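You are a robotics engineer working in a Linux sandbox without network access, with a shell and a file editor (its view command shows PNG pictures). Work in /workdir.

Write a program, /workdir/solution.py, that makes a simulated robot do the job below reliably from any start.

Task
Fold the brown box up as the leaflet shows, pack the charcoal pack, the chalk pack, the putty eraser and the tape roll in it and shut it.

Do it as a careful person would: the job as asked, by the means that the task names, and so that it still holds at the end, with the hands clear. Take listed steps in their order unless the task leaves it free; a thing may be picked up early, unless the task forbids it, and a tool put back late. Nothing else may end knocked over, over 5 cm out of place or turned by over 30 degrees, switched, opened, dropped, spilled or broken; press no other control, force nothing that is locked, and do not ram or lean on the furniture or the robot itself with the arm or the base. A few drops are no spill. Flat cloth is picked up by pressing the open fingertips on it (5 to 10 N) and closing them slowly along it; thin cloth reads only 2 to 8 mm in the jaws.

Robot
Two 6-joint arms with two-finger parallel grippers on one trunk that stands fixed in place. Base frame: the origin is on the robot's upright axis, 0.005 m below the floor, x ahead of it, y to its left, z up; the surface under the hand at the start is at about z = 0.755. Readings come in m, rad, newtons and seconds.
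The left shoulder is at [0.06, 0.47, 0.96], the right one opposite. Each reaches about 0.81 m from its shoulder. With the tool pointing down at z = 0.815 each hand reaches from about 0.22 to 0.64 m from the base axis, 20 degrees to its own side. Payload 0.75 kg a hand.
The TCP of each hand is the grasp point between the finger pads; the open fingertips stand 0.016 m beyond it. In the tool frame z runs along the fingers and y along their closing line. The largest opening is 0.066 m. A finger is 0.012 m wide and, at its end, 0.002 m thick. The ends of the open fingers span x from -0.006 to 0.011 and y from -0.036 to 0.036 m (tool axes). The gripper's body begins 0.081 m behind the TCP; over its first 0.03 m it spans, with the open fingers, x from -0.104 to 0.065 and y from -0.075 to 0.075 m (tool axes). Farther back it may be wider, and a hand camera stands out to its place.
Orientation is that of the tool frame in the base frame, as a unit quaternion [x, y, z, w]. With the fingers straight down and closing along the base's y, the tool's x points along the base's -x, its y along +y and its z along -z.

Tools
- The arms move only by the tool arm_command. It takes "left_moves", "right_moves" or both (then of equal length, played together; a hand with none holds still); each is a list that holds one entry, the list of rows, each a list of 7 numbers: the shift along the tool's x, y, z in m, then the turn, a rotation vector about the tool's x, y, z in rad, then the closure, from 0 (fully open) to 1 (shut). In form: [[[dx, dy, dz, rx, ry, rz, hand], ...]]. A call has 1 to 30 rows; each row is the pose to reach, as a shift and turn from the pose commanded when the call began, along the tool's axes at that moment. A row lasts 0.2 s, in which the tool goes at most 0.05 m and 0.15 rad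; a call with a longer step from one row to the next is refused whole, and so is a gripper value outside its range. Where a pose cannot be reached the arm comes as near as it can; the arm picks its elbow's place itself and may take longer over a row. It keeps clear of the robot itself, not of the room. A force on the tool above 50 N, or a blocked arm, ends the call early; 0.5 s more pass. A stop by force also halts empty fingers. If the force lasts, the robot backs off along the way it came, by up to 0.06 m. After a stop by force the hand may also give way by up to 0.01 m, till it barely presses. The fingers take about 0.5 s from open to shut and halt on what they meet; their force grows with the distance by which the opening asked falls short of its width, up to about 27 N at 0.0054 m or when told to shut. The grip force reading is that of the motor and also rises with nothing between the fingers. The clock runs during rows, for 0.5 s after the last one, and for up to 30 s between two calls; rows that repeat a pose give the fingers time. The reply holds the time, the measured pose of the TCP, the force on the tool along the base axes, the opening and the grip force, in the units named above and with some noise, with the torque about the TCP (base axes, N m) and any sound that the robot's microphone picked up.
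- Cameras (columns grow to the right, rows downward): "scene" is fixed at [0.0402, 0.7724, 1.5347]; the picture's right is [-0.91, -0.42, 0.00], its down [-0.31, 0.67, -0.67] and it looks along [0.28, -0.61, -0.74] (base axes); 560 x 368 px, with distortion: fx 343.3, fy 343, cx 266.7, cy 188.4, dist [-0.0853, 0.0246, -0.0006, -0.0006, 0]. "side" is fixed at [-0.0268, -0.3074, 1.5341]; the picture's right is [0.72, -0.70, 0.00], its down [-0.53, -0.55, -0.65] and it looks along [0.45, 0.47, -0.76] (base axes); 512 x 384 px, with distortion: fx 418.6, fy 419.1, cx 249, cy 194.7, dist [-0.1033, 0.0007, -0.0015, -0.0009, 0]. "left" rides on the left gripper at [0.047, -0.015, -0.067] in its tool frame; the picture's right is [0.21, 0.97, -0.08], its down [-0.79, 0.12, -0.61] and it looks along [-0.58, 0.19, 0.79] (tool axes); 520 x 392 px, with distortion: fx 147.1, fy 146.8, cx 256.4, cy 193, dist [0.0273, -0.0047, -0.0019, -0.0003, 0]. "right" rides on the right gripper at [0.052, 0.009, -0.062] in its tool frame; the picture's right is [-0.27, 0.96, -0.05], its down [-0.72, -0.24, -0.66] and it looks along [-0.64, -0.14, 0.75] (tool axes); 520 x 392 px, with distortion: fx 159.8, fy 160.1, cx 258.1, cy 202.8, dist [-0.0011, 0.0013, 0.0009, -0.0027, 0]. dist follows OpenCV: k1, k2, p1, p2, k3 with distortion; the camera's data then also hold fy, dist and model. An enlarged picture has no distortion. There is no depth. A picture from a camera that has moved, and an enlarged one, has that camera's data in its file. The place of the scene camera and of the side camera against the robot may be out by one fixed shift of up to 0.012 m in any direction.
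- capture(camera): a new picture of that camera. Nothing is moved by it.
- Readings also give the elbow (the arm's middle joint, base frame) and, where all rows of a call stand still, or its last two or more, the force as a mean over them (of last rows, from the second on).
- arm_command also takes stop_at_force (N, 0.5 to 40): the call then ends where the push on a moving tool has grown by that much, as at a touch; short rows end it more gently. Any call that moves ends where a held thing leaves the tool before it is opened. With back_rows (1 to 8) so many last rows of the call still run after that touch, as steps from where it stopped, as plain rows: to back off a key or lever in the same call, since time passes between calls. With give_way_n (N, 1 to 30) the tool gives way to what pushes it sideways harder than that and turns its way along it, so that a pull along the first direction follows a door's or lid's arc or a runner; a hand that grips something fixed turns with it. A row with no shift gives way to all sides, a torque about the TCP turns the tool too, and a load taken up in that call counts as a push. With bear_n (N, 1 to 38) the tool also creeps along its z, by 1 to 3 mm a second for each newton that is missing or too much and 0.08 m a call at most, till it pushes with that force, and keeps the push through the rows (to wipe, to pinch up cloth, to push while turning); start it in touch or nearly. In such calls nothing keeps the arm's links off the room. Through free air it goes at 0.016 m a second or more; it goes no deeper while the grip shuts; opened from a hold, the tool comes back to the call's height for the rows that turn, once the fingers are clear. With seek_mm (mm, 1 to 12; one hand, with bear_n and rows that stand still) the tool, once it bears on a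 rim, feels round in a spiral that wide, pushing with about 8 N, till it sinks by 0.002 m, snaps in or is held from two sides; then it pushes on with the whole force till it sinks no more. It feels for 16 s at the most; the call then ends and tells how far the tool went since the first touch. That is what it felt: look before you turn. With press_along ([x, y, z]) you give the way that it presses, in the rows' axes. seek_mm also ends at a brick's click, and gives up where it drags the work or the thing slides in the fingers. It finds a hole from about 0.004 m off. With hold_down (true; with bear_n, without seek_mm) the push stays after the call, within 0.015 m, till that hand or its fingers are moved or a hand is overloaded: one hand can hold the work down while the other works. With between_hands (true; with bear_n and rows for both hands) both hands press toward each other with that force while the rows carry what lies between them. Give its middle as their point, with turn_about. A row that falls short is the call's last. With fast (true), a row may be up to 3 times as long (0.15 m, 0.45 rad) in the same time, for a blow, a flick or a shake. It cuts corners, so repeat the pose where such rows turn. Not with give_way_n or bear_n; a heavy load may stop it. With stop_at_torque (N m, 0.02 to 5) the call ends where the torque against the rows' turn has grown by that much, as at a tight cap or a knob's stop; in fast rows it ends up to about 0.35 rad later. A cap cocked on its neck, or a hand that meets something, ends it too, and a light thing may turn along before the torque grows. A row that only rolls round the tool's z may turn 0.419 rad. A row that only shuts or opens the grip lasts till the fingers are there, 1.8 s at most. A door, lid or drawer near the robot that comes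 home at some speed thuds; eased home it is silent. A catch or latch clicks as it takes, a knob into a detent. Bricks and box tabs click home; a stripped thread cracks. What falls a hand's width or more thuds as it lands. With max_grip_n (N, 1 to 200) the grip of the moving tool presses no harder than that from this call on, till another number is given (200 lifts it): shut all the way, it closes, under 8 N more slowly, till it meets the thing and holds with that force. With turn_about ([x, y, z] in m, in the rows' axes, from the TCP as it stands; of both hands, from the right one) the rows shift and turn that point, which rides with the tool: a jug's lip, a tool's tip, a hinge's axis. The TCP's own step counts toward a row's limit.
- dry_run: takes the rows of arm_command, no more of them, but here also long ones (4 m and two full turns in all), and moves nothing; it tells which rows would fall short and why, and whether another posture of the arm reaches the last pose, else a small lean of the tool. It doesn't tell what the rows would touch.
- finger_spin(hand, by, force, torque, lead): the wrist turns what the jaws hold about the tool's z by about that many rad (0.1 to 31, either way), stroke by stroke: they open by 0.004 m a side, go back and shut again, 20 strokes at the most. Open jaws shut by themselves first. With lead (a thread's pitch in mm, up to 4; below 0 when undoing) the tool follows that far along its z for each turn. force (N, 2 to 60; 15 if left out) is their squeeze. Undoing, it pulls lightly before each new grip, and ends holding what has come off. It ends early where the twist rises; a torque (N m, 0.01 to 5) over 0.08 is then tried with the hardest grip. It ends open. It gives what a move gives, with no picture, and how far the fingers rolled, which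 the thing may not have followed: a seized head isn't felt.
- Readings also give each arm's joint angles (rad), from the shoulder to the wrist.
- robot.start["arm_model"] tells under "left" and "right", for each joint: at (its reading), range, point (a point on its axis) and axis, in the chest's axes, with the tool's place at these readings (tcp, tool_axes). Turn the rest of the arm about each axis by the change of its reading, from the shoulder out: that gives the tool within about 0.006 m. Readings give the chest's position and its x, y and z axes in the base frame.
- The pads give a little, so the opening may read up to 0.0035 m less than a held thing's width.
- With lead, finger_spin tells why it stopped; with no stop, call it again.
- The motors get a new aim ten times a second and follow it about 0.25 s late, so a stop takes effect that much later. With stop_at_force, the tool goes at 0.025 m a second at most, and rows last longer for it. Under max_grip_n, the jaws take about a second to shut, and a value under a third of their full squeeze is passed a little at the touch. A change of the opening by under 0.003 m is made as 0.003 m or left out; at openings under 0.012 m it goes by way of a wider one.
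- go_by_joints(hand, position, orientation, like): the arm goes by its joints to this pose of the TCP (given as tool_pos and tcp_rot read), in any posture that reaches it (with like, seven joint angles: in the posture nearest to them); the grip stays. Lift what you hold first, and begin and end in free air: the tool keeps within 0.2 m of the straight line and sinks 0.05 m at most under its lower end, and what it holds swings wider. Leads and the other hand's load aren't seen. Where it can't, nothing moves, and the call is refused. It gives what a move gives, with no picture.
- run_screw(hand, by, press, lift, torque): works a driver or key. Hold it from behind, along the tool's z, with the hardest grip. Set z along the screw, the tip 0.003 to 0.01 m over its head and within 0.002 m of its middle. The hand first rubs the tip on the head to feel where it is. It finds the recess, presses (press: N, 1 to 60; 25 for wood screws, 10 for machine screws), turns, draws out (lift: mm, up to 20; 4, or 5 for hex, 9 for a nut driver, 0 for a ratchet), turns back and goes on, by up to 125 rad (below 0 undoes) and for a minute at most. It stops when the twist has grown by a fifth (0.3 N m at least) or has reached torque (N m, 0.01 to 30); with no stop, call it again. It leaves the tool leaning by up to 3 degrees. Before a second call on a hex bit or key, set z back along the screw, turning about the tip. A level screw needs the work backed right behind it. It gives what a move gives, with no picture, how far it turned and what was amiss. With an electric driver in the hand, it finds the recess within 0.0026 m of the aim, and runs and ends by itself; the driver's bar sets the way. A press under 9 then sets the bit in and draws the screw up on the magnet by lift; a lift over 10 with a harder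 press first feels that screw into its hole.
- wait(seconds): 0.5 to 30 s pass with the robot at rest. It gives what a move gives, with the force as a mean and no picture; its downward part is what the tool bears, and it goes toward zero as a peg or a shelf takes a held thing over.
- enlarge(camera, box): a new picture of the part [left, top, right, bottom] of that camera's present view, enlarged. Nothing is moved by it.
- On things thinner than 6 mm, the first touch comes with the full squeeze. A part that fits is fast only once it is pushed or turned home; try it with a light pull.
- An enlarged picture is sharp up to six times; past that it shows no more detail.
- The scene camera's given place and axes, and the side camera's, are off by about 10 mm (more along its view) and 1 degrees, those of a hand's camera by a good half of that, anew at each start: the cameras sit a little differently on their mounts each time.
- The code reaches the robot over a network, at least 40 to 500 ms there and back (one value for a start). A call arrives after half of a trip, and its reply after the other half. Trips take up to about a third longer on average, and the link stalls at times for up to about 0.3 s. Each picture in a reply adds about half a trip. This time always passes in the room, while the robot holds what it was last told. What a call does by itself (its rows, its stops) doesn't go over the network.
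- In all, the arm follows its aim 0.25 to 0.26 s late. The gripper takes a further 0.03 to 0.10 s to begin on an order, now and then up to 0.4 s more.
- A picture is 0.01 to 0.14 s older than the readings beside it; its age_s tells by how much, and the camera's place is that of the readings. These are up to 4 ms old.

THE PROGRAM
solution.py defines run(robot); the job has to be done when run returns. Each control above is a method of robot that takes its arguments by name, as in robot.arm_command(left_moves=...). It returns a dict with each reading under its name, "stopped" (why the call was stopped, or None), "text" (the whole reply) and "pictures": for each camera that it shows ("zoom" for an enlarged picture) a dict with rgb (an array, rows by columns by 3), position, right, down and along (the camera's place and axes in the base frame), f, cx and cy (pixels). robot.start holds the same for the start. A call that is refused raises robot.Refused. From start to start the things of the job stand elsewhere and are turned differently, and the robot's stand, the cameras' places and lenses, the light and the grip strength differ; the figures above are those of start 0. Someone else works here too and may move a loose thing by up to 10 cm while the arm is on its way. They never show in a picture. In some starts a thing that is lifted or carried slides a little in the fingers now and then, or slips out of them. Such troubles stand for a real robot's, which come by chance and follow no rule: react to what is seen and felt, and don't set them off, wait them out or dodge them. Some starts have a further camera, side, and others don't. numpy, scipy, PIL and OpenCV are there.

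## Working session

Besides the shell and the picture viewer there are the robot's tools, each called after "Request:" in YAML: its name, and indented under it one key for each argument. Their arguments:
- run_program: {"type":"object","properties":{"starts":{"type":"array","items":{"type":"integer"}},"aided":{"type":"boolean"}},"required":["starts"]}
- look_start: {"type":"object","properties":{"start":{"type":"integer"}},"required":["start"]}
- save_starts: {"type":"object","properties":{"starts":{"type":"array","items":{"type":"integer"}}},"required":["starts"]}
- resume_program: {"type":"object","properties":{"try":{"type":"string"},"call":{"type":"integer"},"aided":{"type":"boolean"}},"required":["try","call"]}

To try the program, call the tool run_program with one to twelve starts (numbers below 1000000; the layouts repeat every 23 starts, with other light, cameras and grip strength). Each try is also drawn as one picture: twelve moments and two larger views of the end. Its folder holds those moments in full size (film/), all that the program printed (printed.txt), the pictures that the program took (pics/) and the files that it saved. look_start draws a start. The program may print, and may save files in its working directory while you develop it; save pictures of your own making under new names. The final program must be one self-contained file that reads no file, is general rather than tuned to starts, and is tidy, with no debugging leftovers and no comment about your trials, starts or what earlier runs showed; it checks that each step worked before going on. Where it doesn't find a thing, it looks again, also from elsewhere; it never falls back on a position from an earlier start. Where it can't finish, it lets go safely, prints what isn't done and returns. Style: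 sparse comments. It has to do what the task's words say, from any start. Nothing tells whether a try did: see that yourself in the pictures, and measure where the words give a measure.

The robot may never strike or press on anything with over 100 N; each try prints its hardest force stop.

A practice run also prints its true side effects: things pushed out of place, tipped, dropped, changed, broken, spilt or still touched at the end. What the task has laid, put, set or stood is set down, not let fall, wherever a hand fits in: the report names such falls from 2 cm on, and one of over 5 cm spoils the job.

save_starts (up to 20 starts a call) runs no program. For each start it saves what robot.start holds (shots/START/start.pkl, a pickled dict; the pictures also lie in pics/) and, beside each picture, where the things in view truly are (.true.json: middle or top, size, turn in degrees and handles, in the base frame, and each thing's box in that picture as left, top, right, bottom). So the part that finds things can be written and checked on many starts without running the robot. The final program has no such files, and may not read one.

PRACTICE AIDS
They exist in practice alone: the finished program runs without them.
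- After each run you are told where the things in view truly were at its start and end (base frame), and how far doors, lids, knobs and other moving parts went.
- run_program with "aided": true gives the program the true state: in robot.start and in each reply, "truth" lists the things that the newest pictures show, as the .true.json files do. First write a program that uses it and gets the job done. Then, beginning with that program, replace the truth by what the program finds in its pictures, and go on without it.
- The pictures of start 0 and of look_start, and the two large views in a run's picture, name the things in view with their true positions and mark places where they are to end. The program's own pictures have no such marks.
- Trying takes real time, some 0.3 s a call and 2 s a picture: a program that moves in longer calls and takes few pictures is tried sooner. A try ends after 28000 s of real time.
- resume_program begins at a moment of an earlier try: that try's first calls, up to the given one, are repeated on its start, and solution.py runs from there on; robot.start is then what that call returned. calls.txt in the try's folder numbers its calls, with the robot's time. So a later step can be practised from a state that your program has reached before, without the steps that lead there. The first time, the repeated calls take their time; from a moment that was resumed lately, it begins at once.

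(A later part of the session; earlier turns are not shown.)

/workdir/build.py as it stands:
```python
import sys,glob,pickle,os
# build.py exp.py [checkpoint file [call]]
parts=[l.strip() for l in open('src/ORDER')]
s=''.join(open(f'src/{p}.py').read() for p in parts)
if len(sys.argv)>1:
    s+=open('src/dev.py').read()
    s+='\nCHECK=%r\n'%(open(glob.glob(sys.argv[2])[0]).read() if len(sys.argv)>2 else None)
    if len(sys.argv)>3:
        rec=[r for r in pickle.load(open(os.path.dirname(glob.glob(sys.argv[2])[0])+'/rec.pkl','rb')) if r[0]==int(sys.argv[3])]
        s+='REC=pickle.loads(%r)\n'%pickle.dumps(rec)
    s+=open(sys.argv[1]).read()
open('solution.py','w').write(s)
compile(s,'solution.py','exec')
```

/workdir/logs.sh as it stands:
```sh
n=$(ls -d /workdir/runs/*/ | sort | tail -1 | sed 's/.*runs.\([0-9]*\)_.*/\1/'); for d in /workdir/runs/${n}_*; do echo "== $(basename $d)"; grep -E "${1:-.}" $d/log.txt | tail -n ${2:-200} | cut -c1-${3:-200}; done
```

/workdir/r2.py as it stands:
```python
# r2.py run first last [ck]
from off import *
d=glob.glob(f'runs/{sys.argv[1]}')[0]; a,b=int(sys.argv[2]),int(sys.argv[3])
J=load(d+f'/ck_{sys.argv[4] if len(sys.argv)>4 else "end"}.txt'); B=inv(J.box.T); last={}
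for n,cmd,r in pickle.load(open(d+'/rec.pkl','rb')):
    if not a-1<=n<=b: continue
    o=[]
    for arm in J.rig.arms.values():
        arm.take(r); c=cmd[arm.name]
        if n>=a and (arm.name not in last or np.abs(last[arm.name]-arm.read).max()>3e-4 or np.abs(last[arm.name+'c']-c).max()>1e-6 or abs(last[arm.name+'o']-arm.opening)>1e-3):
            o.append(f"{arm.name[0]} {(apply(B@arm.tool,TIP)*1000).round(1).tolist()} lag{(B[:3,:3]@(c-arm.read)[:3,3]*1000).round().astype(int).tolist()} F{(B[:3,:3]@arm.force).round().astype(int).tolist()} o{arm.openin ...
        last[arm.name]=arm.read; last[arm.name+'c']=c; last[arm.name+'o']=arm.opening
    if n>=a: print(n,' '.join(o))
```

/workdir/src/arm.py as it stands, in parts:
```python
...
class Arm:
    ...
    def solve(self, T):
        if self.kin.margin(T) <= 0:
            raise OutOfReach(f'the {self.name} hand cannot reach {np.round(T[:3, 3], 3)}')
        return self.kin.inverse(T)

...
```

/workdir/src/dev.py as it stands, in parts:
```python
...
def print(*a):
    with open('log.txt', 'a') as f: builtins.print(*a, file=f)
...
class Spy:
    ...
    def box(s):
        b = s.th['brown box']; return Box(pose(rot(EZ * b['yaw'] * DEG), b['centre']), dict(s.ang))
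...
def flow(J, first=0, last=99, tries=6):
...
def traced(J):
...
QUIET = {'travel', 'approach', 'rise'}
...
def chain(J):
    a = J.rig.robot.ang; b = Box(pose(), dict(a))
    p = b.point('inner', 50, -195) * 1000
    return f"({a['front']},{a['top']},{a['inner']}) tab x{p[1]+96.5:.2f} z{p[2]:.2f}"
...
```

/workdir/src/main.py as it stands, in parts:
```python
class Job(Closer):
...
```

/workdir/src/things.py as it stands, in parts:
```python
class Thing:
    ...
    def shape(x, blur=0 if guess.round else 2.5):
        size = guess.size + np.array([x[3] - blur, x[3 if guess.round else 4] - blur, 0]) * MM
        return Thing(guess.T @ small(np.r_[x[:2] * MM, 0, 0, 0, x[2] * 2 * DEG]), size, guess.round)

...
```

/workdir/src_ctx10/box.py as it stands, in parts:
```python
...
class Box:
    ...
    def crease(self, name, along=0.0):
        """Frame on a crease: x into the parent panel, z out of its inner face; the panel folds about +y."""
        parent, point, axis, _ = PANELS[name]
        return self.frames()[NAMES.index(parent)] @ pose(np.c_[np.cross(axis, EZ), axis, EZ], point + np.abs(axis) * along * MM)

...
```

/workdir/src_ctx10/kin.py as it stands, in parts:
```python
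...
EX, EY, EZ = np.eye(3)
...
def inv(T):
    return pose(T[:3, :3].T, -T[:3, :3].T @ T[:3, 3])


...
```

Request:
run_program:
  starts: [7,12,13,14,17]
  aided: true

```text
start 7: the program ran to its end; ended at 2206 s after 879 calls; force stops 0; side effects: none; picture: runs/074_start7/film.png
truly, at the start (base frame, m): brown box middle [0.491, 0.307, 0.761], turned 6.0 degrees; charcoal pack middle [0.591, -0.073, 0.777], turned -95.0 degrees; brown box inside top [0.491, 0.308, 0.763], turned 6.0 degrees; chalk pack middle [0.5, -0.068, 0.777], turned 83.0 degrees; putty eraser middle [0.44, -0.029, 0.776], turned 133.0 degrees; tape roll middle [0.34, -0.014, 0.777], turned -147.0 degrees; brown box left side middle [0.377, 0.295, 0.761], turned to 0.0 degrees (shut 90.0, open 0.0); brown box left front ear middle [0.389, 0.174, 0.761], turned to -0.0 degrees (shut 90.0, open 0.0); brown box front wall middle [0.503, 0.188, 0.761], turned to -0.0 degrees (shut 90.0, open 0.0); brown box wall top middle [0.505, 0.162, 0.761], turned to -0.0 degrees (shut 90.0, open 0.0); brown box inner wall middle [0.508, 0.137, 0.761], turned to 0.0 degrees (shut 90.0, open 0.0); brown box left back ear middle [0.365, 0.413, 0.761], turned to 0.0 degrees (shut 90.0, open 0.0); brown box back wall middle [0.479, 0.425, 0.761], turned to -0.0 degrees (shut 90.0, open 0.0); brown box right side middle [0.604, 0.318, 0.761], turned to 0.0 degrees (shut 90.0, open 0.0); brown box right front ear middle [0.616, 0.197, 0.761], turned to -0.0 degrees (shut 90.0, open 0.0); narrow green board middle [0.474, -0.05, 0.764], turned -99.0 degrees
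truly, at the end (base frame, m): brown box middle [0.386, 0.151, 0.761], turned -4.0 degrees; charcoal pack middle [0.346, 0.133, 0.772], turned -79.0 degrees; brown box inside top [0.386, 0.152, 0.763], turned -4.0 degrees; chalk pack middle [0.416, 0.165, 0.772], turned -167.0 degrees; putty eraser middle [0.389, 0.215, 0.771], turned -168.0 degrees; tape roll middle [0.425, 0.101, 0.772], turned -124.0 degrees; brown box left back ear middle [0.326, 0.248, 0.784], turned to 89.4 degrees (shut 90.0, open 0.0); brown box left lid wing middle [0.302, 0.16, 0.786], turned to 96.0 degrees (shut 90.0, open 0.0); brown box back wall middle [0.392, 0.248, 0.784], turned to 87.4 degrees (shut 90.0, open 0.0); brown box left side middle [0.295, 0.156, 0.784], turned to 89.4 degrees (shut 90.0, open 0.0); brown box lid middle [0.387, 0.158, 0.803], turned to 94.4 degrees (shut 90.0, open 0.0); red drape middle [0.44, -0.262, 0.778], its own corners [[0.409, -0.244, 0.76], [0.358, -0.309, 0.777], [0.511, -0.325, 0.76], [0.469, -0.176, 0.76]], 27% lying open; brown box right back ear middle [0.458, 0.24, 0.784], turned to 89.4 degrees (shut 90.0, open 0.0); brown box wall top middle [0.381, 0.057, 0.807], turned to 78.8 degrees (shut 90.0, open 0.0); brown box left front ear middle [0.318, 0.061, 0.784], turned to 89.6 degrees (shut 90.0, open 0.0); brown box right lid wing middle [0.471, 0.15, 0.786], turned to 98.1 degrees (shut 90.0, open 0.0)
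truly, parts that move: brown box left side turns from 90 (shut) to 0 (open) degrees: 0 at the start, -0.2 to 136.4 on the way, 89.4 at the end; brown box left front ear turns from 90 (shut) to 0 (open) degrees: -0 at the start, -2.7 to 147.5 on the way, 89.6 at the end; brown box front wall turns from 90 (shut) to 0 (open) degrees: -0 at the start, -1.8 to 91 on the way, 89.5 at the end; brown box wall top turns from 90 (shut) to 0 (open) degrees: -0 at the start, -0.1 to 87.7 on the way, 78.8 at the end; brown box inner wall turns from 90 (shut) to 0 (open) degrees: 0 at the start, 0 to 128.3 on the way, 100.1 at the end; brown box left back ear turns from 90 (shut) to 0 (open) degrees: 0 at the start, -2.9 to 144.9 on the way, 89.4 at the end; brown box back wall turns from 90 (shut) to 0 (open) degrees: -0 at the start, -1.7 to 90.5 on the way, 87.4 at the end; brown box right side turns from 90 (shut) to 0 (open) degrees: 0 at the start, -0.3 to 138.1 on the way, 89.4 at the end

start 12: the program ran to its end; ended at 2126 s after 891 calls; force stops 0; side effects: none; picture: runs/074_start12/film.png
truly, at the start (base frame, m): brown box middle [0.502, 0.234, 0.754], turned 4.0 degrees; charcoal pack middle [0.581, -0.098, 0.769], turned -103.0 degrees; brown box inside top [0.502, 0.236, 0.755], turned 4.0 degrees; chalk pack middle [0.519, -0.069, 0.769], turned -127.0 degrees; putty eraser middle [0.445, -0.04, 0.768], turned -75.0 degrees; tape roll middle [0.379, -0.035, 0.769], turned -174.0 degrees; narrow green board middle [0.476, -0.07, 0.756], turned -101.0 degrees; brown box left front ear middle [0.397, 0.105, 0.754], turned to -0.0 degrees (shut 90.0, open 0.0); brown box left side middle [0.388, 0.226, 0.754], turned to 0.0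 degrees (shut 90.0, open 0.0); red drape middle [0.455, -0.292, 0.771], its own corners [[0.421, -0.278, 0.753], [0.379, -0.348, 0.769], [0.529, -0.347, 0.753], [0.473, -0.202, 0.753]], 29% lying open; brown box front wall middle [0.51, 0.115, 0.754], turned to -0.0 degrees (shut 90.0, open 0.0); brown box wall top middle [0.512, 0.089, 0.754], turned to 0.0 degrees (shut 90.0, open 0.0); brown box inner wall middle [0.514, 0.064, 0.754], turned to 0.0 degrees (shut 90.0, open 0.0); brown box left back ear middle [0.381, 0.345, 0.754], turned to 0.0 degrees (shut 90.0, open 0.0); brown box back wall middle [0.494, 0.353, 0.754], turned to -0.0 degrees (shut 90.0, open 0.0); brown box right front ear middle [0.624, 0.12, 0.754], turned to -0.0 degrees (shut 90.0, open 0.0)
truly, at the end (base frame, m): brown box middle [0.397, 0.129, 0.754], turned -4.0 degrees; charcoal pack middle [0.366, 0.113, 0.764], turned -65.0 degrees; brown box inside top [0.397, 0.131, 0.755], turned -4.0 degrees; chalk pack middle [0.446, 0.097, 0.764], turned -94.0 degrees; tape roll middle [0.39, 0.183, 0.764], turned 70.0 degrees; brown box left back ear middle [0.338, 0.227, 0.776], turned to 89.5 degrees (shut 90.0, open 0.0); brown box back wall middle [0.404, 0.227, 0.776], turned to 87.4 degrees (shut 90.0, open 0.0); brown box left lid wing middle [0.312, 0.14, 0.778], turned to 95.9 degrees (shut 90.0, open 0.0); brown box left side middle [0.306, 0.136, 0.776], turned to 89.5 degrees (shut 90.0, open 0.0); brown box lid middle [0.397, 0.136, 0.795], turned to 94.6 degrees (shut 90.0, open 0.0); red drape middle [0.455, -0.292, 0.771], its own corners [[0.421, -0.278, 0.753], [0.379, -0.348, 0.769], [0.529, -0.347, 0.753], [0.473, -0.202, 0.753]], 29% lying open; brown box right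 back ear middle [0.47, 0.218, 0.776], turned to 89.5 degrees (shut 90.0, open 0.0); brown box wall top middle [0.39, 0.036, 0.799], turned to 80.7 degrees (shut 90.0, open 0.0); brown box left front ear middle [0.327, 0.041, 0.776], turned to 89.6 degrees (shut 90.0, open 0.0); brown box right lid wing middle [0.482, 0.128, 0.778], turned to 97.2 degrees (shut 90.0, open 0.0); brown box right side middle [0.488, 0.122, 0.776], turned to 89.5 degrees (shut 90.0, open 0.0)
truly, parts that move: brown box left front ear turns from 90 (shut) to 0 (open) degrees: -0 at the start, -2.9 to 146.5 on the way, 89.6 at the end; brown box left side turns from 90 (shut) to 0 (open) degrees: 0 at the start, -0.5 to 136.5 on the way, 89.5 at the end; brown box front wall turns from 90 (shut) to 0 (open) degrees: -0 at the start, -2.4 to 90.6 on the way, 89.4 at the end; brown box wall top turns from 90 (shut) to 0 (open) degrees: 0 at the start, -0.1 to 90.3 on the way, 80.7 at the end; brown box inner wall turns from 90 (shut) to 0 (open) degrees: 0 at the start, 0 to 126.1 on the way, 98.2 at the end; brown box left back ear turns from 90 (shut) to 0 (open) degrees: 0 at the start, -3.1 to 145.3 on the way, 89.5 at the end; brown box back wall turns from 90 (shut) to 0 (open) degrees: -0 at the start, -1.4 to 90.5 on the way, 87.4 at the end; brown box right front ear turns from 90 (shut) to 0 (open) degrees: -0 at the start, -4.6 to 147.1 on the way, 89.6 at the end

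start 13: the program ran to its end; ended at 1957 s after 910 calls; force stops 0; side effects: none; picture: runs/074_start13/film.png
truly, at the start (base frame, m): brown box middle [0.48, 0.184, 0.76], turned 9.0 degrees; charcoal pack middle [0.597, -0.108, 0.776], turned -80.0 degrees; brown box inside top [0.48, 0.186, 0.761], turned 9.0 degrees; chalk pack middle [0.53, -0.096, 0.775], turned -61.0 degrees; putty eraser middle [0.44, -0.087, 0.775], turned 31.0 degrees; tape roll middle [0.376, -0.065, 0.776], turned 53.0 degrees; brown box left side middle [0.367, 0.167, 0.76], turned to 0.0 degrees (shut 90.0, open 0.0); brown box left back ear middle [0.35, 0.284, 0.76], turned to 0.0 degrees (shut 90.0, open 0.0); brown box back wall middle [0.462, 0.302, 0.76], turned to -0.0 degrees (shut 90.0, open 0.0); brown box left front ear middle [0.385, 0.047, 0.76], turned to -0.0 degrees (shut 90.0, open 0.0); brown box left lid wing middle [0.342, 0.402, 0.76], turned to 0.0 degrees (shut 90.0, open 0.0); brown box front wall middle [0.498, 0.066, 0.76], turned to -0.0 degrees (shut 90.0, open 0.0); half bush middle [0.491, -0.676, 0.768], turned -120.0 degrees; brown box lid middle [0.446, 0.415, 0.76], turned to 0.0 degrees (shut 90.0, open 0.0); brown box wall top middle [0.502, 0.04, 0.76], turned to 0.0 degrees (shut 90.0, open 0.0); brown box right side middle [0.593, 0.201, 0.76], turned to 0.0 degrees (shut 90.0, open 0.0)
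truly, at the end (base frame, m): brown box middle [0.408, 0.098, 0.76], turned 0.0 degrees; charcoal pack middle [0.368, 0.079, 0.771], turned -74.0 degrees; brown box inside top [0.408, 0.1, 0.761], turned 0.0 degrees; chalk pack middle [0.438, 0.161, 0.77], turned -1.0 degrees; putty eraser middle [0.45, 0.041, 0.77], turned -1.0 degrees; tape roll middle [0.436, 0.101, 0.77], turned -57.0 degrees; brown box left back ear middle [0.342, 0.192, 0.783], turned to 90.2 degrees (shut 90.0, open 0.0); brown box back wall middle [0.408, 0.196, 0.783], turned to 87.9 degrees (shut 90.0, open 0.0); brown box left lid wing middle [0.323, 0.103, 0.784], turned to 95.3 degrees (shut 90.0, open 0.0); red drape middle [0.463, -0.288, 0.777], its own corners [[0.431, -0.271, 0.759], [0.38, -0.336, 0.775], [0.531, -0.353, 0.759], [0.491, -0.201, 0.759]], 28% lying open; brown box left side middle [0.316, 0.099, 0.783], turned to 89.5 degrees (shut 90.0, open 0.0); brown box lid middle [0.408, 0.105, 0.802], turned to 94.1 degrees (shut 90.0, open 0.0); brown box right back ear middle [0.474, 0.191, 0.783], turned to 90.2 degrees (shut 90.0, open 0.0); brown box right lid wing middle [0.494, 0.102, 0.784], turned to 94.3 degrees (shut 90.0, open 0.0); brown box wall top middle [0.408, 0.005, 0.806], turned to 77.1 degrees (shut 90.0, open 0.0); brown box left front ear middle [0.345, 0.005, 0.783], turned to 89.6 degrees (shut 90.0, open 0.0)
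truly, parts that move: brown box left side turns from 90 (shut) to 0 (open) degrees: 0 at the start, 0 to 136.7 on the way, 89.5 at the end; brown box left back ear turns from 90 (shut) to 0 (open) degrees: 0 at the start, -3.3 to 145.8 on the way, 90.2 at the end; brown box back wall turns from 90 (shut) to 0 (open) degrees: -0 at the start, -1.8 to 90.5 on the way, 87.9 at the end; brown box left front ear turns from 90 (shut) to 0 (open) degrees: -0 at the start, -3.2 to 147.1 on the way, 89.6 at the end; brown box left lid wing turns from 90 (shut) to 0 (open) degrees: 0 at the start, -0.2 to 160.6 on the way, 95.3 at the end; brown box front wall turns from 90 (shut) to 0 (open) degrees: -0 at the start, -1.8 to 90.7 on the way, 89.5 at the end; brown box lid turns from 90 (shut) to 0 (open) degrees: 0 at the start, -3.6 to 94.1 on the way, 94.1 at the end; brown box wall top turns from 90 (shut) to 0 (open) degrees: 0 at the start, -0.1 to 87.6 on the way, 77.1 at the end

start 14: the program ran to its end; ended at 1504 s after 626 calls; force stops 4, the hardest at 50 N; side effects: kit box is still touched; kit box front is still touched; picture: runs/074_start14/film.png
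truly, at the start (base frame, m): brown box middle [0.458, 0.309, 0.76], turned 6.0 degrees; charcoal pack middle [0.603, 0.051, 0.776], turned 127.0 degrees; brown box inside top [0.458, 0.311, 0.761], turned 6.0 degrees; chalk pack middle [0.525, 0.007, 0.775], turned -67.0 degrees; putty eraser middle [0.442, 0.005, 0.774], turned 129.0 degrees; tape roll middle [0.386, -0.041, 0.775], turned -3.0 degrees; narrow green board middle [0.499, 0.011, 0.762], turned -70.0 degrees; brown box left front ear middle [0.359, 0.175, 0.76], turned to -0.0 degrees (shut 90.0, open 0.0); brown box inner wall middle [0.477, 0.139, 0.76], turned to 0.0 degrees (shut 90.0, open 0.0); brown box wall top middle [0.474, 0.165, 0.76], turned to -0.0 degrees (shut 90.0, open 0.0); brown box left side middle [0.345, 0.296, 0.76], turned to 0.0 degrees (shut 90.0, open 0.0); brown box front wall middle [0.472, 0.19, 0.76], turned to -0.0 degrees (shut 90.0, open 0.0); brown box left back ear middle [0.332, 0.414, 0.76], turned to 0.0 degrees (shut 90.0, open 0.0); brown box back wall middle [0.445, 0.427, 0.76], turned to -0.0 degrees (shut 90.0, open 0.0); red drape middle [0.503, -0.262, 0.777], its own corners [[0.469, -0.252, 0.759], [0.434, -0.327, 0.775], [0.587, -0.309, 0.759], [0.512, -0.172, 0.759]], 28% lying open; brown box right side middle [0.572, 0.322, 0.76], turned to 0.0 degrees (shut 90.0, open 0.0)
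truly, at the end (base frame, m): brown box middle [0.399, 0.277, 0.76], turned 6.0 degrees; charcoal pack middle [0.603, 0.051, 0.776], turned 127.0 degrees; brown box inside top [0.399, 0.278, 0.761], turned 6.0 degrees; chalk pack middle [0.525, 0.007, 0.775], turned -67.0 degrees; putty eraser middle [0.442, 0.005, 0.774], turned 129.0 degrees; tape roll middle [0.386, -0.041, 0.775], turned -3.0 degrees; brown box left front ear middle [0.343, 0.181, 0.786], turned to 98.0 degrees (shut 90.0, open 0.0); brown box wall top middle [0.409, 0.184, 0.808], turned to 34.6 degrees (shut 90.0, open 0.0); brown box inner wall middle [0.407, 0.207, 0.806], turned to 65.9 degrees (shut 90.0, open 0.0); brown box front wall middle [0.41, 0.181, 0.782], turned to 91.3 degrees (shut 90.0, open 0.0); brown box back wall middle [0.386, 0.395, 0.76], turned to 0.0 degrees (shut 90.0, open 0.0); brown box left side middle [0.305, 0.266, 0.782], turned to 82.7 degrees (shut 90.0, open 0.0); brown box left back ear middle [0.292, 0.384, 0.782], turned to -1.0 degrees (shut 90.0, open 0.0); brown box right side middle [0.493, 0.287, 0.782], turned to 81.6 degrees (shut 90.0, open 0.0); brown box right front ear middle [0.475, 0.195, 0.786], turned to 96.7 degrees (shut 90.0, open 0.0); brown box right back ear middle [0.48, 0.405, 0.782], turned to -1.0 degrees (shut 90.0, open 0.0)
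truly, parts that move: brown box left front ear turns from 90 (shut) to 0 (open) degrees: -0 at the start, -3 to 145.5 on the way, 98 at the end; brown box inner wall turns from 90 (shut) to 0 (open) degrees: 0 at the start, 0 to 124.9 on the way, 65.9 at the end; brown box wall top turns from 90 (shut) to 0 (open) degrees: -0 at the start, -0 to 76.5 on the way, 34.6 at the end; brown box left side turns from 90 (shut) to 0 (open) degrees: 0 at the start, -0.1 to 136.6 on the way, 82.7 at the end; brown box front wall turns from 90 (shut) to 0 (open) degrees: -0 at the start, -3.1 to 91.4 on the way, 91.3 at the end; brown box left back ear turns from 90 (shut) to 0 (open) degrees: 0 at the start, -3.2 to 1.4 on the way, -1 at the end; brown box back wall turns from 90 (shut) to 0 (open) degrees: -0 at the start, -3 to 0.2 on the way, 0 at the end; brown box right side turns from 90 (shut) to 0 (open) degrees: 0 at the start, -0.1 to 137.1 on the way, 81.6 at the end

start 17: the program ran to its end; ended at 2165 s after 812 calls; force stops 0; side effects: none; picture: runs/074_start17/film.png
truly, at the start (base frame, m): brown box middle [0.441, 0.307, 0.754], turned 4.0 degrees; charcoal pack middle [0.618, 0.036, 0.771], turned 110.0 degrees; brown box inside top [0.441, 0.309, 0.756], turned 4.0 degrees; chalk pack middle [0.548, -0.001, 0.77], turned -97.0 degrees; putty eraser middle [0.477, -0.033, 0.769], turned -158.0 degrees; tape roll middle [0.412, -0.042, 0.771], turned 166.0 degrees; brown box back wall middle [0.433, 0.426, 0.754], turned to -0.0 degrees (shut 90.0, open 0.0); brown box left side middle [0.327, 0.299, 0.754], turned to 0.0 degrees (shut 90.0, open 0.0); brown box left back ear middle [0.319, 0.418, 0.754], turned to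 0.0 degrees (shut 90.0, open 0.0); brown box right side middle [0.555, 0.315, 0.754], turned to 0.0 degrees (shut 90.0, open 0.0); brown box right back ear middle [0.546, 0.434, 0.754], turned to 0.0 degrees (shut 90.0, open 0.0); brown box front wall middle [0.449, 0.188, 0.754], turned to -0.0 degrees (shut 90.0, open 0.0); brown box lid middle [0.425, 0.54, 0.754], turned to 0.0 degrees (shut 90.0, open 0.0); brown box wall top middle [0.451, 0.162, 0.754], turned to 0.0 degrees (shut 90.0, open 0.0); brown box left front ear middle [0.336, 0.178, 0.754], turned to -0.0 degrees (shut 90.0, open 0.0); brown box left lid wing middle [0.32, 0.536, 0.754], turned to 0.0 degrees (shut 90.0, open 0.0)
truly, at the end (base frame, m): brown box middle [0.403, 0.172, 0.754], turned 5.0 degrees; charcoal pack middle [0.619, 0.035, 0.771], turned 110.0 degrees; brown box inside top [0.403, 0.174, 0.756], turned 5.0 degrees; chalk pack middle [0.378, 0.234, 0.764], turned -175.0 degrees; putty eraser middle [0.447, 0.129, 0.764], turned -160.0 degrees; tape roll middle [0.378, 0.123, 0.766], turned 88.0 degrees; brown box left lid wing middle [0.301, 0.375, 0.838], turned to 96.6 degrees (shut 90.0, open 0.0); brown box lid flap middle [0.379, 0.468, 0.884], turned to 58.9 degrees (shut 90.0, open 0.0); brown box lid middle [0.386, 0.387, 0.822], turned to -1.6 degrees (shut 90.0, open 0.0); brown box left back ear middle [0.329, 0.262, 0.777], turned to 85.7 degrees (shut 90.0, open 0.0); brown box right lid wing middle [0.472, 0.388, 0.838], turned to 94.3 degrees (shut 90.0, open 0.0); brown box left side middle [0.311, 0.165, 0.777], turned to 88.9 degrees (shut 90.0, open 0.0); brown box back wall middle [0.394, 0.288, 0.766], turned to 30.6 degrees (shut 90.0, open 0.0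); brown box right back ear middle [0.462, 0.272, 0.777], turned to 86.2 degrees (shut 90.0, open 0.0); brown box wall top middle [0.41, 0.079, 0.8], turned to 80.8 degrees (shut 90.0, open 0.0); brown box left front ear middle [0.347, 0.074, 0.777], turned to 89.6 degrees (shut 90.0, open 0.0)
truly, parts that move: brown box back wall turns from 90 (shut) to 0 (open) degrees: -0 at the start, -2.3 to 86.3 on the way, 30.6 at the end; brown box left side turns from 90 (shut) to 0 (open) degrees: 0 at the start, 0 to 136.8 on the way, 88.9 at the end; brown box left back ear turns from 90 (shut) to 0 (open) degrees: 0 at the start, -3.5 to 145 on the way, 85.7 at the end; brown box right side turns from 90 (shut) to 0 (open) degrees: 0 at the start, 0 to 137.3 on the way, 89.3 at the end; brown box right back ear turns from 90 (shut) to 0 (open) degrees: 0 at the start, -4.2 to 145.8 on the way, 86.2 at the end; brown box front wall turns from 90 (shut) to 0 (open) degrees: -0 at the start, -2.9 to 90.7 on the way, 89.4 at the end; brown box lid turns from 90 (shut) to 0 (open) degrees: 0 at the start, -3.1 to 0.1 on the way, -1.6 at the end; brown box wall top turns from 90 (shut) to 0 (open) degrees: 0 at the start, -0.1 to 91.1 on the way, 80.8 at the end
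```

```bash
cd /workdir && ./logs.sh 'TROUBLE|END|heard|force on' 10 200
```

```text
== 074_start12
  #414 ! heard: click, click
#END lid=95 top=81 w-=96 s-=90 inner=98 flap=85 front=89 fe-=90 w+=97 back=87 s+=90 fe+=90 be-=90 be+=90
== 074_start13
  #523 ! heard: click, click
#END lid=94 top=77 w-=95 s-=90 inner=102 flap=86 front=90 fe-=90 w+=94 back=88 s+=90 be-=90 be+=90
== 074_start14
  #473 ! stopped in row 12 (right hand): the force on the tool passed its limit at 50 N (the readings are from after the stop); the commanded pose is now the measured one
#473 TROUBLE 7 stopped in row 12 (right hand): the force on the tool passed its limit at 50 N (the readings are from after the stop); the commanded pose is now the measured one @ lock_front:1636 press
#527 TROUBLE 7 stopped in row 3 (right hand): the arm was blocked; the commanded pose is now the measured one @ lock_front:1636 press_front_home:1624 move:457
  #554 ! stopped in row 13 (right hand): the force on the tool passed its limit at 50 N (the readings are from after the stop); the commanded pose is now the measured one
#554 TROUBLE 7 stopped in row 13 (right hand): the force on the tool passed its limit at 50 N (the readings are from after the stop); the commanded pose is now the measured one @ lock_front:1636 press
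  #602 ! stopped in row 3 (right hand): the force on the tool passed its limit at 50 N (the readings are from after the stop); the commanded pose is now the measured one
#602 TROUBLE 7 stopped in row 3 (right hand): the force on the tool passed its limit at 50 N (the readings are from after the stop); the commanded pose is now the measured one @ lock_front:1636 press_
  #626 ! stopped in row 13 (right hand): the force on the tool passed its limit at 50 N (the readings are from after the stop); the commanded pose is now the measured one
#626 TROUBLE 7 stopped in row 13 (right hand): the force on the tool passed its limit at 50 N (the readings are from after the stop); the commanded pose is now the measured one @ lock_front:1636 press
#END GAVE UP stopped in row 13 (right hand): the force on the tool passed its limit at 50 N (the readings are from after the stop); the commanded pose is now the measured one
== 074_start17
  #385 ! heard: click, click
#647 TROUBLE 19 no hand can bring the remaining things into the box @ pack:1909 next_move:1857
#680 TROUBLE 19 no hand can bring the remaining things into the box @ pack:1909 next_move:1857
#713 TROUBLE 19 no hand can bring the remaining things into the box @ pack:1909 next_move:1857
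#746 TROUBLE 19 no hand can bring the remaining things into the box @ pack:1909 next_move:1857
#779 TROUBLE 19 no hand can bring the remaining things into the box @ pack:1909 next_move:1857
#812 TROUBLE 19 no hand can bring the remaining things into the box @ pack:1909 next_move:1857
#END GAVE UP no hand can bring the remaining things into the box
== 074_start7
  #394 ! heard: click, click
#END lid=94 top=79 w-=96 s-=89 inner=100 flap=85 front=90 fe-=90 w+=98 fe+=90 s+=89 back=87 be-=89 be+=89
```

```bash
cd /workdir && grep -v THINGS runs/074_start14/log.txt | sed -n '/CHECKPOINT 04/,$p' | grep -v '^  #' | sed 's/(the readings are from after the stop)//; s/the commanded pose is now the measured one//; s/the force on the tool passed its limit//' | cut -c1-170; python3 r2.py 074_start14 460 474 06;  python3 r2.py 074_start14 508 527 06; sed -n '1622,1624p' solution.py
```

```text
CHECKPOINT 04 call 367
#396 LOOK [406,282] 6 d[-1,1] a0.74 front=52(-1) top=8(+1) inner=2(+1)
CHECKPOINT 05 call 396
#411 LOOK [404,283] 6 d[0,1] a0.75 front=49(-1) top=9(+1) inner=59(+0)
CHECKPOINT 06 call 411
#451 TROUBLE 7 the tabs of the front wall did not click @ lock_front:1636 press_front_home:1632
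#463 LOOK [401,285] 6 d[-1,2] a0.77 front=54(-1) top=40(+1) inner=72(-2) s-=83(-5)
#473 TROUBLE 7 stopped in row 12 (right hand):  at 50 N ;  @ lock_front:1636 press_front_home:1612 tuck_inner:1573
#489 LOOK [401,286] 6 d[0,1] a0.76 front=53(-2) top=34(-7) inner=66(+9)
#527 TROUBLE 7 stopped in row 3 (right hand): the arm was blocked;  @ lock_front:1636 press_front_home:1624 move:457
#543 LOOK [401,280] 6 d[-1,1] a0.76 front=53(-2) top=40(+8) inner=71(-9)
#554 TROUBLE 7 stopped in row 13 (right hand):  at 50 N ;  @ lock_front:1636 press_front_home:1612 tuck_inner:1573
#570 LOOK [401,281] 6 d[0,1] a0.77 front=53(-2) top=34(-4) inner=65(+6)
#602 TROUBLE 7 stopped in row 3 (right hand):  at 50 N ;  @ lock_front:1636 press_front_home:1627 move:457
#618 LOOK [404,275] 6 d[-1,1] a0.79 front=54(-2) top=41(+4) inner=71(-5) s-=83(-5)
#626 TROUBLE 7 stopped in row 13 (right hand):  at 50 N ;  @ lock_front:1636 press_front_home:1612 tuck_inner:1573
#END GAVE UP stopped in row 13 (right hand):  at 50 N ; 
CHECKPOINT end call 626
460 l [-12.9,-79.6,172.7] lag[1,-1,14] F[13,-12,1] o65.8 g0 r [-203.5,-565.6,330.8] lag[2,3,2] F[-7,-6,-6] o65.8 g0
464 l [-140.9,31.1,328.4] lag[-3,1,12] F[1,1,-10] o65.8 g0
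465 l [-24.7,43.7,57.1] lag[2,0,0] F[-1,1,4] o0.0 g13 r [-203.5,-565.6,330.9] lag[2,3,2] F[-7,-6,-5] o65.8 g0
466 l [-22.1,44.4,10.9] lag[-1,0,-1] F[4,-3,6] o0.0 g13
467 l [-24.0,41.1,9.5] lag[-1,0,0] F[4,-2,6] o0.0 g14
468 l [-23.6,43.5,8.8] lag[3,-1,7] F[10,-7,-2] o0.0 g14
469 l [-22.9,43.7,1.6] lag[-1,0,0] F[3,-2,8] o0.0 g14
470 l [-22.8,44.0,1.6] lag[-10,5,-10] F[9,-4,21] o0.0 g13
471 l [-22.7,44.0,1.6] lag[-10,5,-10] F[8,-4,25] o0.0 g14 r [-76.0,-149.2,79.0] lag[4,7,12] F[-9,-13,7] o65.8 g0
472 l [-22.8,44.0,1.5] lag[-10,5,-10] F[9,-4,24] o0.0 g13 r [-66.6,-97.8,46.3] lag[0,5,12] F[-13,-15,7] o65.8 g0
473 l [-22.6,43.9,1.2] lag[4,-2,7] F[0,0,5] o0.0 g14 r [-70.8,-78.4,48.2] lag[3,4,24] F[10,8,4] o54.0 g1
474 r [-70.9,-81.1,45.1] lag[2,9,46] F[19,19,-10] o45.8 g1
508 l [62.3,-85.1,41.4] lag[5,-1,9] F[-22,16,2] o41.0 g0 r [-71.1,-88.5,16.8] lag[0,-2,-8] F[-8,-9,11] o36.7 g4
509 l [63.3,-83.5,40.3] lag[5,-2,26] F[20,-16,-6] o41.0 g0 r [-71.2,-88.5,16.7] lag[0,-2,-8] F[-8,-9,12] o36.7 g4
510 l [62.8,-82.1,31.1] lag[2,0,5] F[6,-5,6] o41.0 g0
511 l [62.4,-89.0,18.7] lag[2,-6,7] F[-20,18,4] o27.4 g1 r [-71.3,-88.5,16.1] lag[0,-2,-7] F[-9,-8,10] o36.7 g4
512 l [62.7,-88.7,15.5] lag[1,1,3] F[-15,11,5] o13.9 g6 r [-71.6,-88.6,15.6] lag[0,-2,-7] F[-7,-8,11] o36.6 g3
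513 l [62.6,-88.4,15.0] lag[1,0,3] F[-16,13,6] o11.9 g9 r [-64.0,-83.2,28.3] lag[6,7,43] F[-7,-9,-4] o35.8 g1
514 l [62.6,-88.4,15.0] lag[1,0,3] F[-16,11,7] o11.8 g8 r [-65.1,-84.0,27.4] lag[5,6,44] F[12,17,-9] o49.0 g0
515 r [-73.7,-126.6,67.7] lag[5,3,41] F[15,19,-7] o49.0 g0
516 l [61.4,-92.0,14.6] lag[6,-6,24] F[23,-16,-5] o9.4 g13 r [-73.7,-127.0,67.8] lag[5,4,41] F[15,19,-8] o49.0 g0
517 l [61.5,-92.0,14.6] lag[5,-5,18] F[13,-9,-2] o9.4 g13
518 r [-65.2,-78.6,88.3] lag[3,4,15] F[-11,-15,6] o0.2 g0
519 r [-65.7,-78.0,63.9] lag[4,4,13] F[-4,-7,7] o0.2 g0
520 r [-63.7,-79.1,61.9] lag[5,3,15] F[-9,-10,6] o0.2 g0
521 r [-61.9,-80.7,56.1] lag[5,4,16] F[-11,-14,9] o0.2 g0
522 l [61.4,-92.0,14.6] lag[5,-5,18] F[13,-9,-4] o9.4 g14 r [-66.0,-80.2,49.5] lag[-13,6,-9] F[-6,-16,18] o0.0 g0
523 l [61.3,-92.2,14.6] lag[5,-5,18] F[12,-9,-3] o9.5 g14 r [-66.3,-80.2,49.1] lag[-26,2,-33] F[10,2,17] o0.0 g0
524 l [61.0,-92.4,14.6] lag[5,-5,18] F[12,-8,-2] o9.4 g14 r [-66.7,-80.6,48.9] lag[-37,-1,-53] F[12,4,22] o0.0 g0
525 l [60.7,-92.7,14.4] lag[5,-4,18] F[10,-7,-4] o9.4 g13 r [-67.3,-80.5,48.8] lag[-48,-4,-72] F[17,9,27] o0.0 g0
526 l [60.0,-93.1,14.3] lag[6,-4,18] F[3,-4,-3] o9.4 g12 r [-68.0,-80.8,48.5] lag[-58,-7,-91] F[10,-5,37] o0.0 g0
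527 l [59.4,-93.7,14.3] lag[4,-4,15] F[3,-3,-1] o9.4 g13 r [-68.0,-80.7,49.0] lag[3,4,24] F[-3,-3,1] o0.0 g0
                if 'click' in rig.heard or np.linalg.norm(right.force) > 40 or right.error()[2] > 15 * MM or not self.can_push(right, ridge, push):
                    break
                rig.move(right, [ridge], step=3 * MM, push=push, rest=2)
```

```bash
cd /workdir && python3 r2.py 074_start14 421 450 06; sed -n '1573p' solution.py;  python3 r2.py 074_start17 376 386 06; grep -B1 "CHECKPOINT 06" runs/074_start17/log.txt
```

```text
421 l [-20.1,40.9,1.6] lag[-7,5,-9] F[11,-6,18] o0.0 g14 r [-67.0,-86.0,27.4] lag[2,-5,-8] F[-6,-6,10] o36.8 g9
422 r [-67.2,-86.8,26.9] lag[-2,-8,-18] F[7,16,7] o36.2 g9
423 l [-20.8,41.5,69.4] lag[9,-4,17] F[-3,0,-10] o0.0 g14 r [-67.5,-88.0,25.8] lag[-2,-7,-17] F[0,4,10] o34.1 g6
424 l [-2.8,21.3,75.8] lag[3,-2,8] F[1,-2,0] o40.9 g0 r [-67.5,-88.2,25.4] lag[4,5,24] F[0,1,1] o33.8 g5
425 l [62.9,-82.4,76.0] lag[3,-4,9] F[-22,18,-1] o40.9 g0 r [-67.7,-89.0,22.9] lag[-2,-6,-14] F[-8,-9,14] o33.7 g4
426 l [62.9,-83.1,41.6] lag[1,-2,4] F[7,-4,5] o40.9 g0 r [-67.6,-89.1,22.6] lag[-2,-6,-14] F[-12,-13,14] o33.8 g5
427 l [63.1,-83.8,32.6] lag[1,-1,3] F[4,-3,6] o40.9 g0 r [-67.6,-89.1,22.4] lag[-2,-6,-13] F[-12,-13,14] o33.8 g5
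428 l [64.3,-87.0,20.2] lag[2,-7,5] F[-25,23,7] o29.0 g3 r [-67.7,-89.7,20.6] lag[-2,-5,-12] F[-4,-3,12] o33.8 g5
429 l [64.3,-87.7,18.8] lag[6,-3,16] F[16,-15,3] o22.3 g6 r [-67.6,-89.9,20.2] lag[-2,-5,-11] F[-4,-4,13] o33.5 g4
430 l [64.4,-88.0,18.7] lag[6,-2,16] F[20,-17,1] o21.4 g7 r [-66.2,-88.3,22.4] lag[10,8,51] F[-4,-4,-7] o32.6 g1
431 l [64.4,-88.0,18.7] lag[6,-2,16] F[19,-16,2] o21.1 g7 r [-66.3,-89.0,28.7] lag[8,6,45] F[18,23,-10] o45.4 g0
432 r [-72.6,-132.1,71.1] lag[6,4,39] F[15,18,-8] o45.4 g0
433 l [64.6,-90.7,17.2] lag[5,-4,19] F[19,-15,-2] o15.4 g12 r [-72.7,-132.4,70.6] lag[6,5,40] F[14,18,-7] o45.4 g0
434 l [64.0,-92.8,16.2] lag[5,-4,21] F[7,-5,-2] o9.7 g18
435 l [63.7,-92.4,16.2] lag[4,-4,16] F[8,-6,0] o9.8 g8
436 r [-63.0,-79.3,83.5] lag[3,6,18] F[-10,-14,7] o0.0 g16
437 r [-62.6,-77.6,60.4] lag[3,5,17] F[-9,-12,8] o0.0 g16
438 r [-62.1,-77.1,61.6] lag[7,5,41] F[7,12,-9] o0.0 g15
439 r [-60.4,-77.7,58.5] lag[5,3,16] F[-8,-11,7] o0.0 g16
440 r [-65.2,-79.0,49.3] lag[-13,7,-7] F[-5,-14,16] o0.0 g16
441 r [-65.4,-79.1,49.2] lag[-26,2,-32] F[14,11,14] o0.0 g16
442 r [-66.0,-79.7,49.2] lag[-37,0,-52] F[21,15,17] o0.0 g15
443 l [63.0,-93.1,16.3] lag[5,-3,16] F[2,-3,0] o9.0 g6 r [-66.4,-80.4,48.7] lag[-48,-2,-71] F[17,9,24] o0.0 g15
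444 l [62.2,-92.7,16.3] lag[5,-3,16] F[2,-3,0] o9.0 g6 r [-67.2,-80.2,48.6] lag[-58,-6,-90] F[18,6,33] o0.0 g16
445 l [61.6,-93.2,16.3] lag[6,-3,16] F[1,-2,0] o9.2 g6 r [-68.1,-80.4,48.0] lag[-69,-10,-109] F[24,11,37] o0.0 g16
446 l [61.7,-93.0,16.3] lag[6,-3,16] F[1,-2,0] o9.0 g6 r [-62.4,-79.4,49.1] lag[4,1,15] F[-11,-14,7] o0.0 g16
447 r [-58.0,-79.4,101.3] lag[2,6,48] F[5,6,-8] o0.0 g16
448 l [62.0,-92.7,16.3] lag[6,-3,16] F[0,-1,0] o9.0 g6 r [-204.7,-569.4,333.8] lag[-3,-1,2] F[10,7,7] o65.8 g0
450 l [62.5,-86.9,20.1] lag[6,-3,25] F[20,-15,-7] o59.9 g0 r [-204.6,-569.2,329.9] lag[-3,-1,6] F[9,7,8] o65.8 g0
        rig.move(arm, poses[2:6], gaps[2:6], step=4 * MM, push=self.way(0, 1.5, 0), max_grip_n=12)
376 l [62.3,-97.5,14.5] lag[7,-3,23] F[19,-14,-5] o8.5 g20
377 l [62.2,-97.1,14.5] lag[5,-2,17] F[13,-8,-1] o9.2 g8
378 r [-70.6,-80.4,86.6] lag[3,4,15] F[-10,-16,8] o0.0 g0
379 r [-71.4,-80.2,61.8] lag[4,5,15] F[-9,-16,8] o0.0 g0
380 r [-69.7,-79.0,62.9] lag[4,4,15] F[-11,-18,8] o0.0 g0
381 r [-69.5,-78.9,60.4] lag[4,4,14] F[-9,-16,8] o0.0 g0
382 l [62.4,-97.0,14.2] lag[5,-2,17] F[13,-8,-2] o8.9 g6 r [-71.0,-79.1,50.0] lag[-7,1,-9] F[-7,-16,16] o0.0 g0
383 r [-70.8,-78.7,49.7] lag[-13,-8,-34] F[9,11,14] o0.0 g0
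384 r [-71.3,-79.0,49.0] lag[-18,-13,-53] F[8,8,22] o0.0 g0
385 r [-71.3,-78.6,47.5] lag[-24,-19,-71] F[15,20,25] o0.0 g0
386 l [61.7,-96.7,15.9] lag[10,-6,29] F[-6,3,-8] o24.1 g0 r [-71.7,-78.8,46.6] lag[-23,-19,-70] F[15,20,24] o0.0 g0
#354 LOOK [401,268] -1 d[0,1] a0.72 front=49(-1) top=10(-1) inner=58(+2)
CHECKPOINT 06 call 354
```

```bash
cd /workdir && cat src/e1.py; cat > src/e1.py <<'EOF'
def experiment(J,rig,L,R,spy):
    global brief
    b=brief; brief=lambda J,a,t,f: b(J,a,t+chain(J),f)
    QUIET.update({'view_from','press_on'}); traced(J)
    ch=J.choose
    def choose(a,*k,**kk):
        o=ch(a,*k,**kk)
        if np.shape(o)==(4,4): print('chosen',a.name,Rotation.from_matrix((inv(J.box.crease('front'))@o)[:3,:3]@np.c_[EY,EX,-EZ].T).as_euler('YXZ',True).round(),a.solve(o).round(2).tolist())
        return o
    Job.choose=lambda s,*a,**k: choose(*a,**k)
    flow(J,7,7,1)
EOF
sed -i 's/if np.shape(o)==(4,4)/if isinstance(o,np.ndarray)/' src/e1.py; python3 build.py src/e1.py runs/074_start14/ck_06.txt
```

```text
def experiment(J,rig,L,R,spy):
    def show(tag):
        r=spy.last; print(tag, (np.array(r['right_tool_pos'])*1000).round(1), r['right_ft_force'], r['right_moment'], r['right_opening'], r['right_grip_force'], np.round(r['right_joint angles'],3).tolist(), bool(r['stopped']))
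    spy.wait(seconds=1); show('start')
    for k in range(8):
        Rm=Rotation.from_quat(spy.last['right_tcp_rot']).as_matrix()
        spy.arm_command(right_moves=[[[*(Rm.T@EZ*0.006).tolist(),0,0,0,0.3 if k<5 else 0.45]]*3]); show('up')
```

Request:
resume_program:
  try: "074_start14"
  call: 411
  aided: true

```text
start 14: the program ran to its end; ended at 1063 s after 49 calls; force stops 0; side effects: none; picture: runs/075_start14/film.png
truly, at the start (base frame, m): brown box middle [0.458, 0.309, 0.76], turned 6.0 degrees; charcoal pack middle [0.603, 0.051, 0.776], turned 127.0 degrees; brown box inside top [0.458, 0.311, 0.761], turned 6.0 degrees; chalk pack middle [0.525, 0.007, 0.775], turned -67.0 degrees; putty eraser middle [0.442, 0.005, 0.774], turned 129.0 degrees; tape roll middle [0.386, -0.041, 0.775], turned -3.0 degrees; narrow green board middle [0.499, 0.011, 0.762], turned -70.0 degrees; brown box left front ear middle [0.359, 0.175, 0.76], turned to -0.0 degrees (shut 90.0, open 0.0); brown box inner wall middle [0.477, 0.139, 0.76], turned to 0.0 degrees (shut 90.0, open 0.0); brown box wall top middle [0.474, 0.165, 0.76], turned to -0.0 degrees (shut 90.0, open 0.0); brown box left side middle [0.345, 0.296, 0.76], turned to 0.0 degrees (shut 90.0, open 0.0); brown box front wall middle [0.472, 0.19, 0.76], turned to -0.0 degrees (shut 90.0, open 0.0); brown box left back ear middle [0.332, 0.414, 0.76], turned to 0.0 degrees (shut 90.0, open 0.0); brown box back wall middle [0.445, 0.427, 0.76], turned to -0.0 degrees (shut 90.0, open 0.0); red drape middle [0.503, -0.262, 0.777], its own corners [[0.469, -0.252, 0.759], [0.434, -0.327, 0.775], [0.587, -0.309, 0.759], [0.512, -0.172, 0.759]], 28% lying open; brown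 box right side middle [0.572, 0.322, 0.76], turned to 0.0 degrees (shut 90.0, open 0.0)
truly, at the end (base frame, m): brown box middle [0.399, 0.287, 0.76], turned 6.0 degrees; charcoal pack middle [0.603, 0.051, 0.776], turned 127.0 degrees; brown box inside top [0.398, 0.288, 0.761], turned 6.0 degrees; chalk pack middle [0.525, 0.007, 0.775], turned -67.0 degrees; putty eraser middle [0.442, 0.005, 0.774], turned 129.0 degrees; tape roll middle [0.386, -0.041, 0.775], turned -3.0 degrees; brown box right front ear middle [0.471, 0.2, 0.783], turned to 89.7 degrees (shut 90.0, open 0.0); brown box wall top middle [0.408, 0.194, 0.806], turned to 71.3 degrees (shut 90.0, open 0.0); brown box inner wall middle [0.408, 0.197, 0.785], turned to 107.3 degrees (shut 90.0, open 0.0); brown box front wall middle [0.408, 0.191, 0.782], turned to 89.7 degrees (shut 90.0, open 0.0); brown box right side middle [0.49, 0.296, 0.782], turned to 88.3 degrees (shut 90.0, open 0.0); brown box left front ear middle [0.345, 0.187, 0.783], turned to 89.7 degrees (shut 90.0, open 0.0); brown box left side middle [0.307, 0.278, 0.782], turned to 88.3 degrees (shut 90.0, open 0.0); narrow green board middle [0.499, 0.011, 0.762], turned -70.0 degrees; brown box right back ear middle [0.479, 0.414, 0.782], turned to -1.0 degrees (shut 90.0, open 0.0); brown box back wall middle [0.387, 0.405, 0.76], turned to -0.0 degrees (shut 90.0, open 0.0)
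truly, parts that move: brown box left front ear turns from 90 (shut) to 0 (open) degrees: -0 at the start, -3 to 145.5 on the way, 89.7 at the end; brown box inner wall turns from 90 (shut) to 0 (open) degrees: 0 at the start, 0 to 125.2 on the way, 107.3 at the end; brown box wall top turns from 90 (shut) to 0 (open) degrees: -0 at the start, -0 to 74.5 on the way, 71.3 at the end; brown box left side turns from 90 (shut) to 0 (open) degrees: 0 at the start, -0.1 to 136.6 on the way, 88.3 at the end; brown box front wall turns from 90 (shut) to 0 (open) degrees: -0 at the start, -3.1 to 90.8 on the way, 89.7 at the end; brown box left back ear turns from 90 (shut) to 0 (open) degrees: 0 at the start, -3.2 to 1.4 on the way, -1.1 at the end; brown box back wall turns from 90 (shut) to 0 (open) degrees: -0 at the start, -1.5 to 0.2 on the way, -0 at the end; brown box right side turns from 90 (shut) to 0 (open) degrees: 0 at the start, -0.1 to 137.1 on the way, 88.3 at the end
```

```bash
cd /workdir && ./logs.sh . 40 175 | sed 's/press_front_home/pfh/; s/ front=.*//; s/ top=.*//'
```

```text
== 075_start14
chosen left [  0.   0. -31.] [0.43, 0.39, 2.08, -0.0, 0.66, -0.0]
#420 tuck_inner:4 r e[-1,0,0] g0(49.0,9.0,59.2) tab x-11.98 z81.26 [-62.6,-101.8,42.7] F[-13,-15,6] o66.0 box [399,284,760] 6 t0
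#421 tuck_inner:6 r e[4,-1,-1] g3(90.8,8.9,59.2) tab x45.19 z68.64 [-67.6,-84.9,46.5] F[6,3,-2] o45.2 box [399,284,760] 6 t0
#422 tuck_inner:7 r e[4,-1,-3] g9(89.0,16.2,103.9) tab x41.68 z29.13 [-67.4,-86.2,27.1] F[-3,-1,10] o36.7 box [399,284,760] 6 t0
  #425 ! stopped in row 1 (right hand): the held thing left the tool; the commanded pose is now the measured one
  #426 ! stopped in row 3 (right hand): the held thing left the tool; the commanded pose is now the measured one
#432 pinch_front:5 l e[-1,-4,-5] g12(89.5,21.2,116.8) tab x33.50 z17.26 [64.2,-84.6,23.1] F[-15,14,8] o28.6 box [402,283,760] 5 t0
  #433 ! stopped in row 1 (left hand): the held thing left the tool; the commanded pose is now the measured one
#434 sink:4 l e[0,-1,-1] g3(89.5,25.4,118.2) tab x30.47 z14.16 [63.5,-87.8,19.0] F[-7,8,7] o28.6 box [403,282,761] 4 t1
#435 pinch_front:9 l e[0,2,-3] g8(89.7,25.9,120.4) tab x28.79 z12.76 [63.5,-88.4,18.4] F[17,-16,-1] o26.5 box [403,282,762] 4 t1 inner=120
#436 open_upward:2 r e[2,2,7] g1(89.8,25.1,121.8) tab x28.32 z12.48 [-65.8,-88.6,19.9] F[0,3,-8] o32.8 box [403,281,762] 5 t1 s-=86 s+=86
#437 open_upward:3 r e[2,3,9] g0(90.0,23.4,123.4) tab x28.24 z12.51 [-65.5,-89.9,23.5] F[5,7,-9] o45.8 box [403,281,762] 5 t1
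#438 pinch_front:12 r e[0,-2,2] g0(90.0,23.1,124.6) tab x27.59 z12.13 [-72.3,-128.1,71.0] F[15,18,-7] o45.8 box [403,282,762] 5 t1 
#439 pinch_front:9 l e[1,1,1] g13(90.4,31.8,125.2) tab x21.91 z7.99 [63.1,-89.4,16.6] F[21,-17,-4] o20.2 box [403,283,761] 4 t1
#440 pinch_front:9 l e[1,0,3] g18(90.5,44.2,124.0) tab x14.43 z4.38 [62.8,-89.9,15.3] F[20,-15,-4] o14.3 box [402,286,762] 4 t1
#441 pinch_front:9 l e[1,-1,4] g25(90.6,57.2,122.0) tab x6.56 z2.23 [63.1,-91.4,15.6] F[20,-13,-5] o9.2 box [401,287,760] 5 t0
#442 pinch_front:17 l e[1,-2,4] g7(90.6,58.5,120.3) tab x6.96 z2.09 [62.6,-90.8,14.8] F[19,-12,-1] o10.1 box [401,287,760] 5 t0 inner=120
chosen right [-58. -12.   0.] [1.07, 1.04, 1.0, 1.25, 0.32, 0.01]
#449 pfh:20 r e[5,-1,1] g1(90.6,60.1,119.3) tab x6.58 z1.92 [-66.9,-75.3,49.4] F[-8,-18,16] o0.0 box [401,287,760] 5 t0
#450 pfh:20 r e[5,-1,1] g1(90.5,60.8,118.7) tab x6.53 z1.86 [-67.1,-74.9,49.3] F[17,10,14] o0.0 box [401,287,760] 5 t0 inner=119
#451 pfh:20 r e[5,-1,1] g1(90.5,61.2,118.3) tab x6.56 z1.82 [-67.3,-74.9,49.3] F[16,9,21] o0.0 box [401,287,760] 5 t0 
#452 pfh:20 r e[6,-1,2] g1(90.3,63.9,115.8) tab x6.54 z1.55 [-67.6,-75.2,49.0] F[18,9,25] o0.0 box [400,287,760] 5 t0
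#453 pfh:20 r e[6,-1,2] g1(90.1,67.2,112.7) tab x6.54 z1.20 [-68.2,-75.2,48.6] F[20,10,31] o0.0 box [400,287,760] 5 t0
#454 pfh:20 r e[7,-1,2] g1(90.0,71.7,108.4) tab x6.56 z0.70 [-68.9,-75.0,48.2] F[34,22,29] o0.0 box [399,287,760] 5 t0
#455 pfh:23 r e[6,1,2] g1(90.0,74.5,105.7) tab x6.58 z0.37 [-67.6,-77.2,48.2] F[-12,-11,8] o0.0 box [398,287,760] 6 t0
#459 pfh:25 l e[0,0,-1] g0(89.7,71.3,107.3) tab x7.76 z0.80 [63.8,-86.5,22.4] F[-19,14,2] o60.2 box [399,287,760] 6 t0
#460 TROUBLE 7 the tabs of the front wall did not click @ lock_front:1636 pfh:1632
#END GAVE UP the tabs of the front wall did not click
CHECKPOINT end call 460
```

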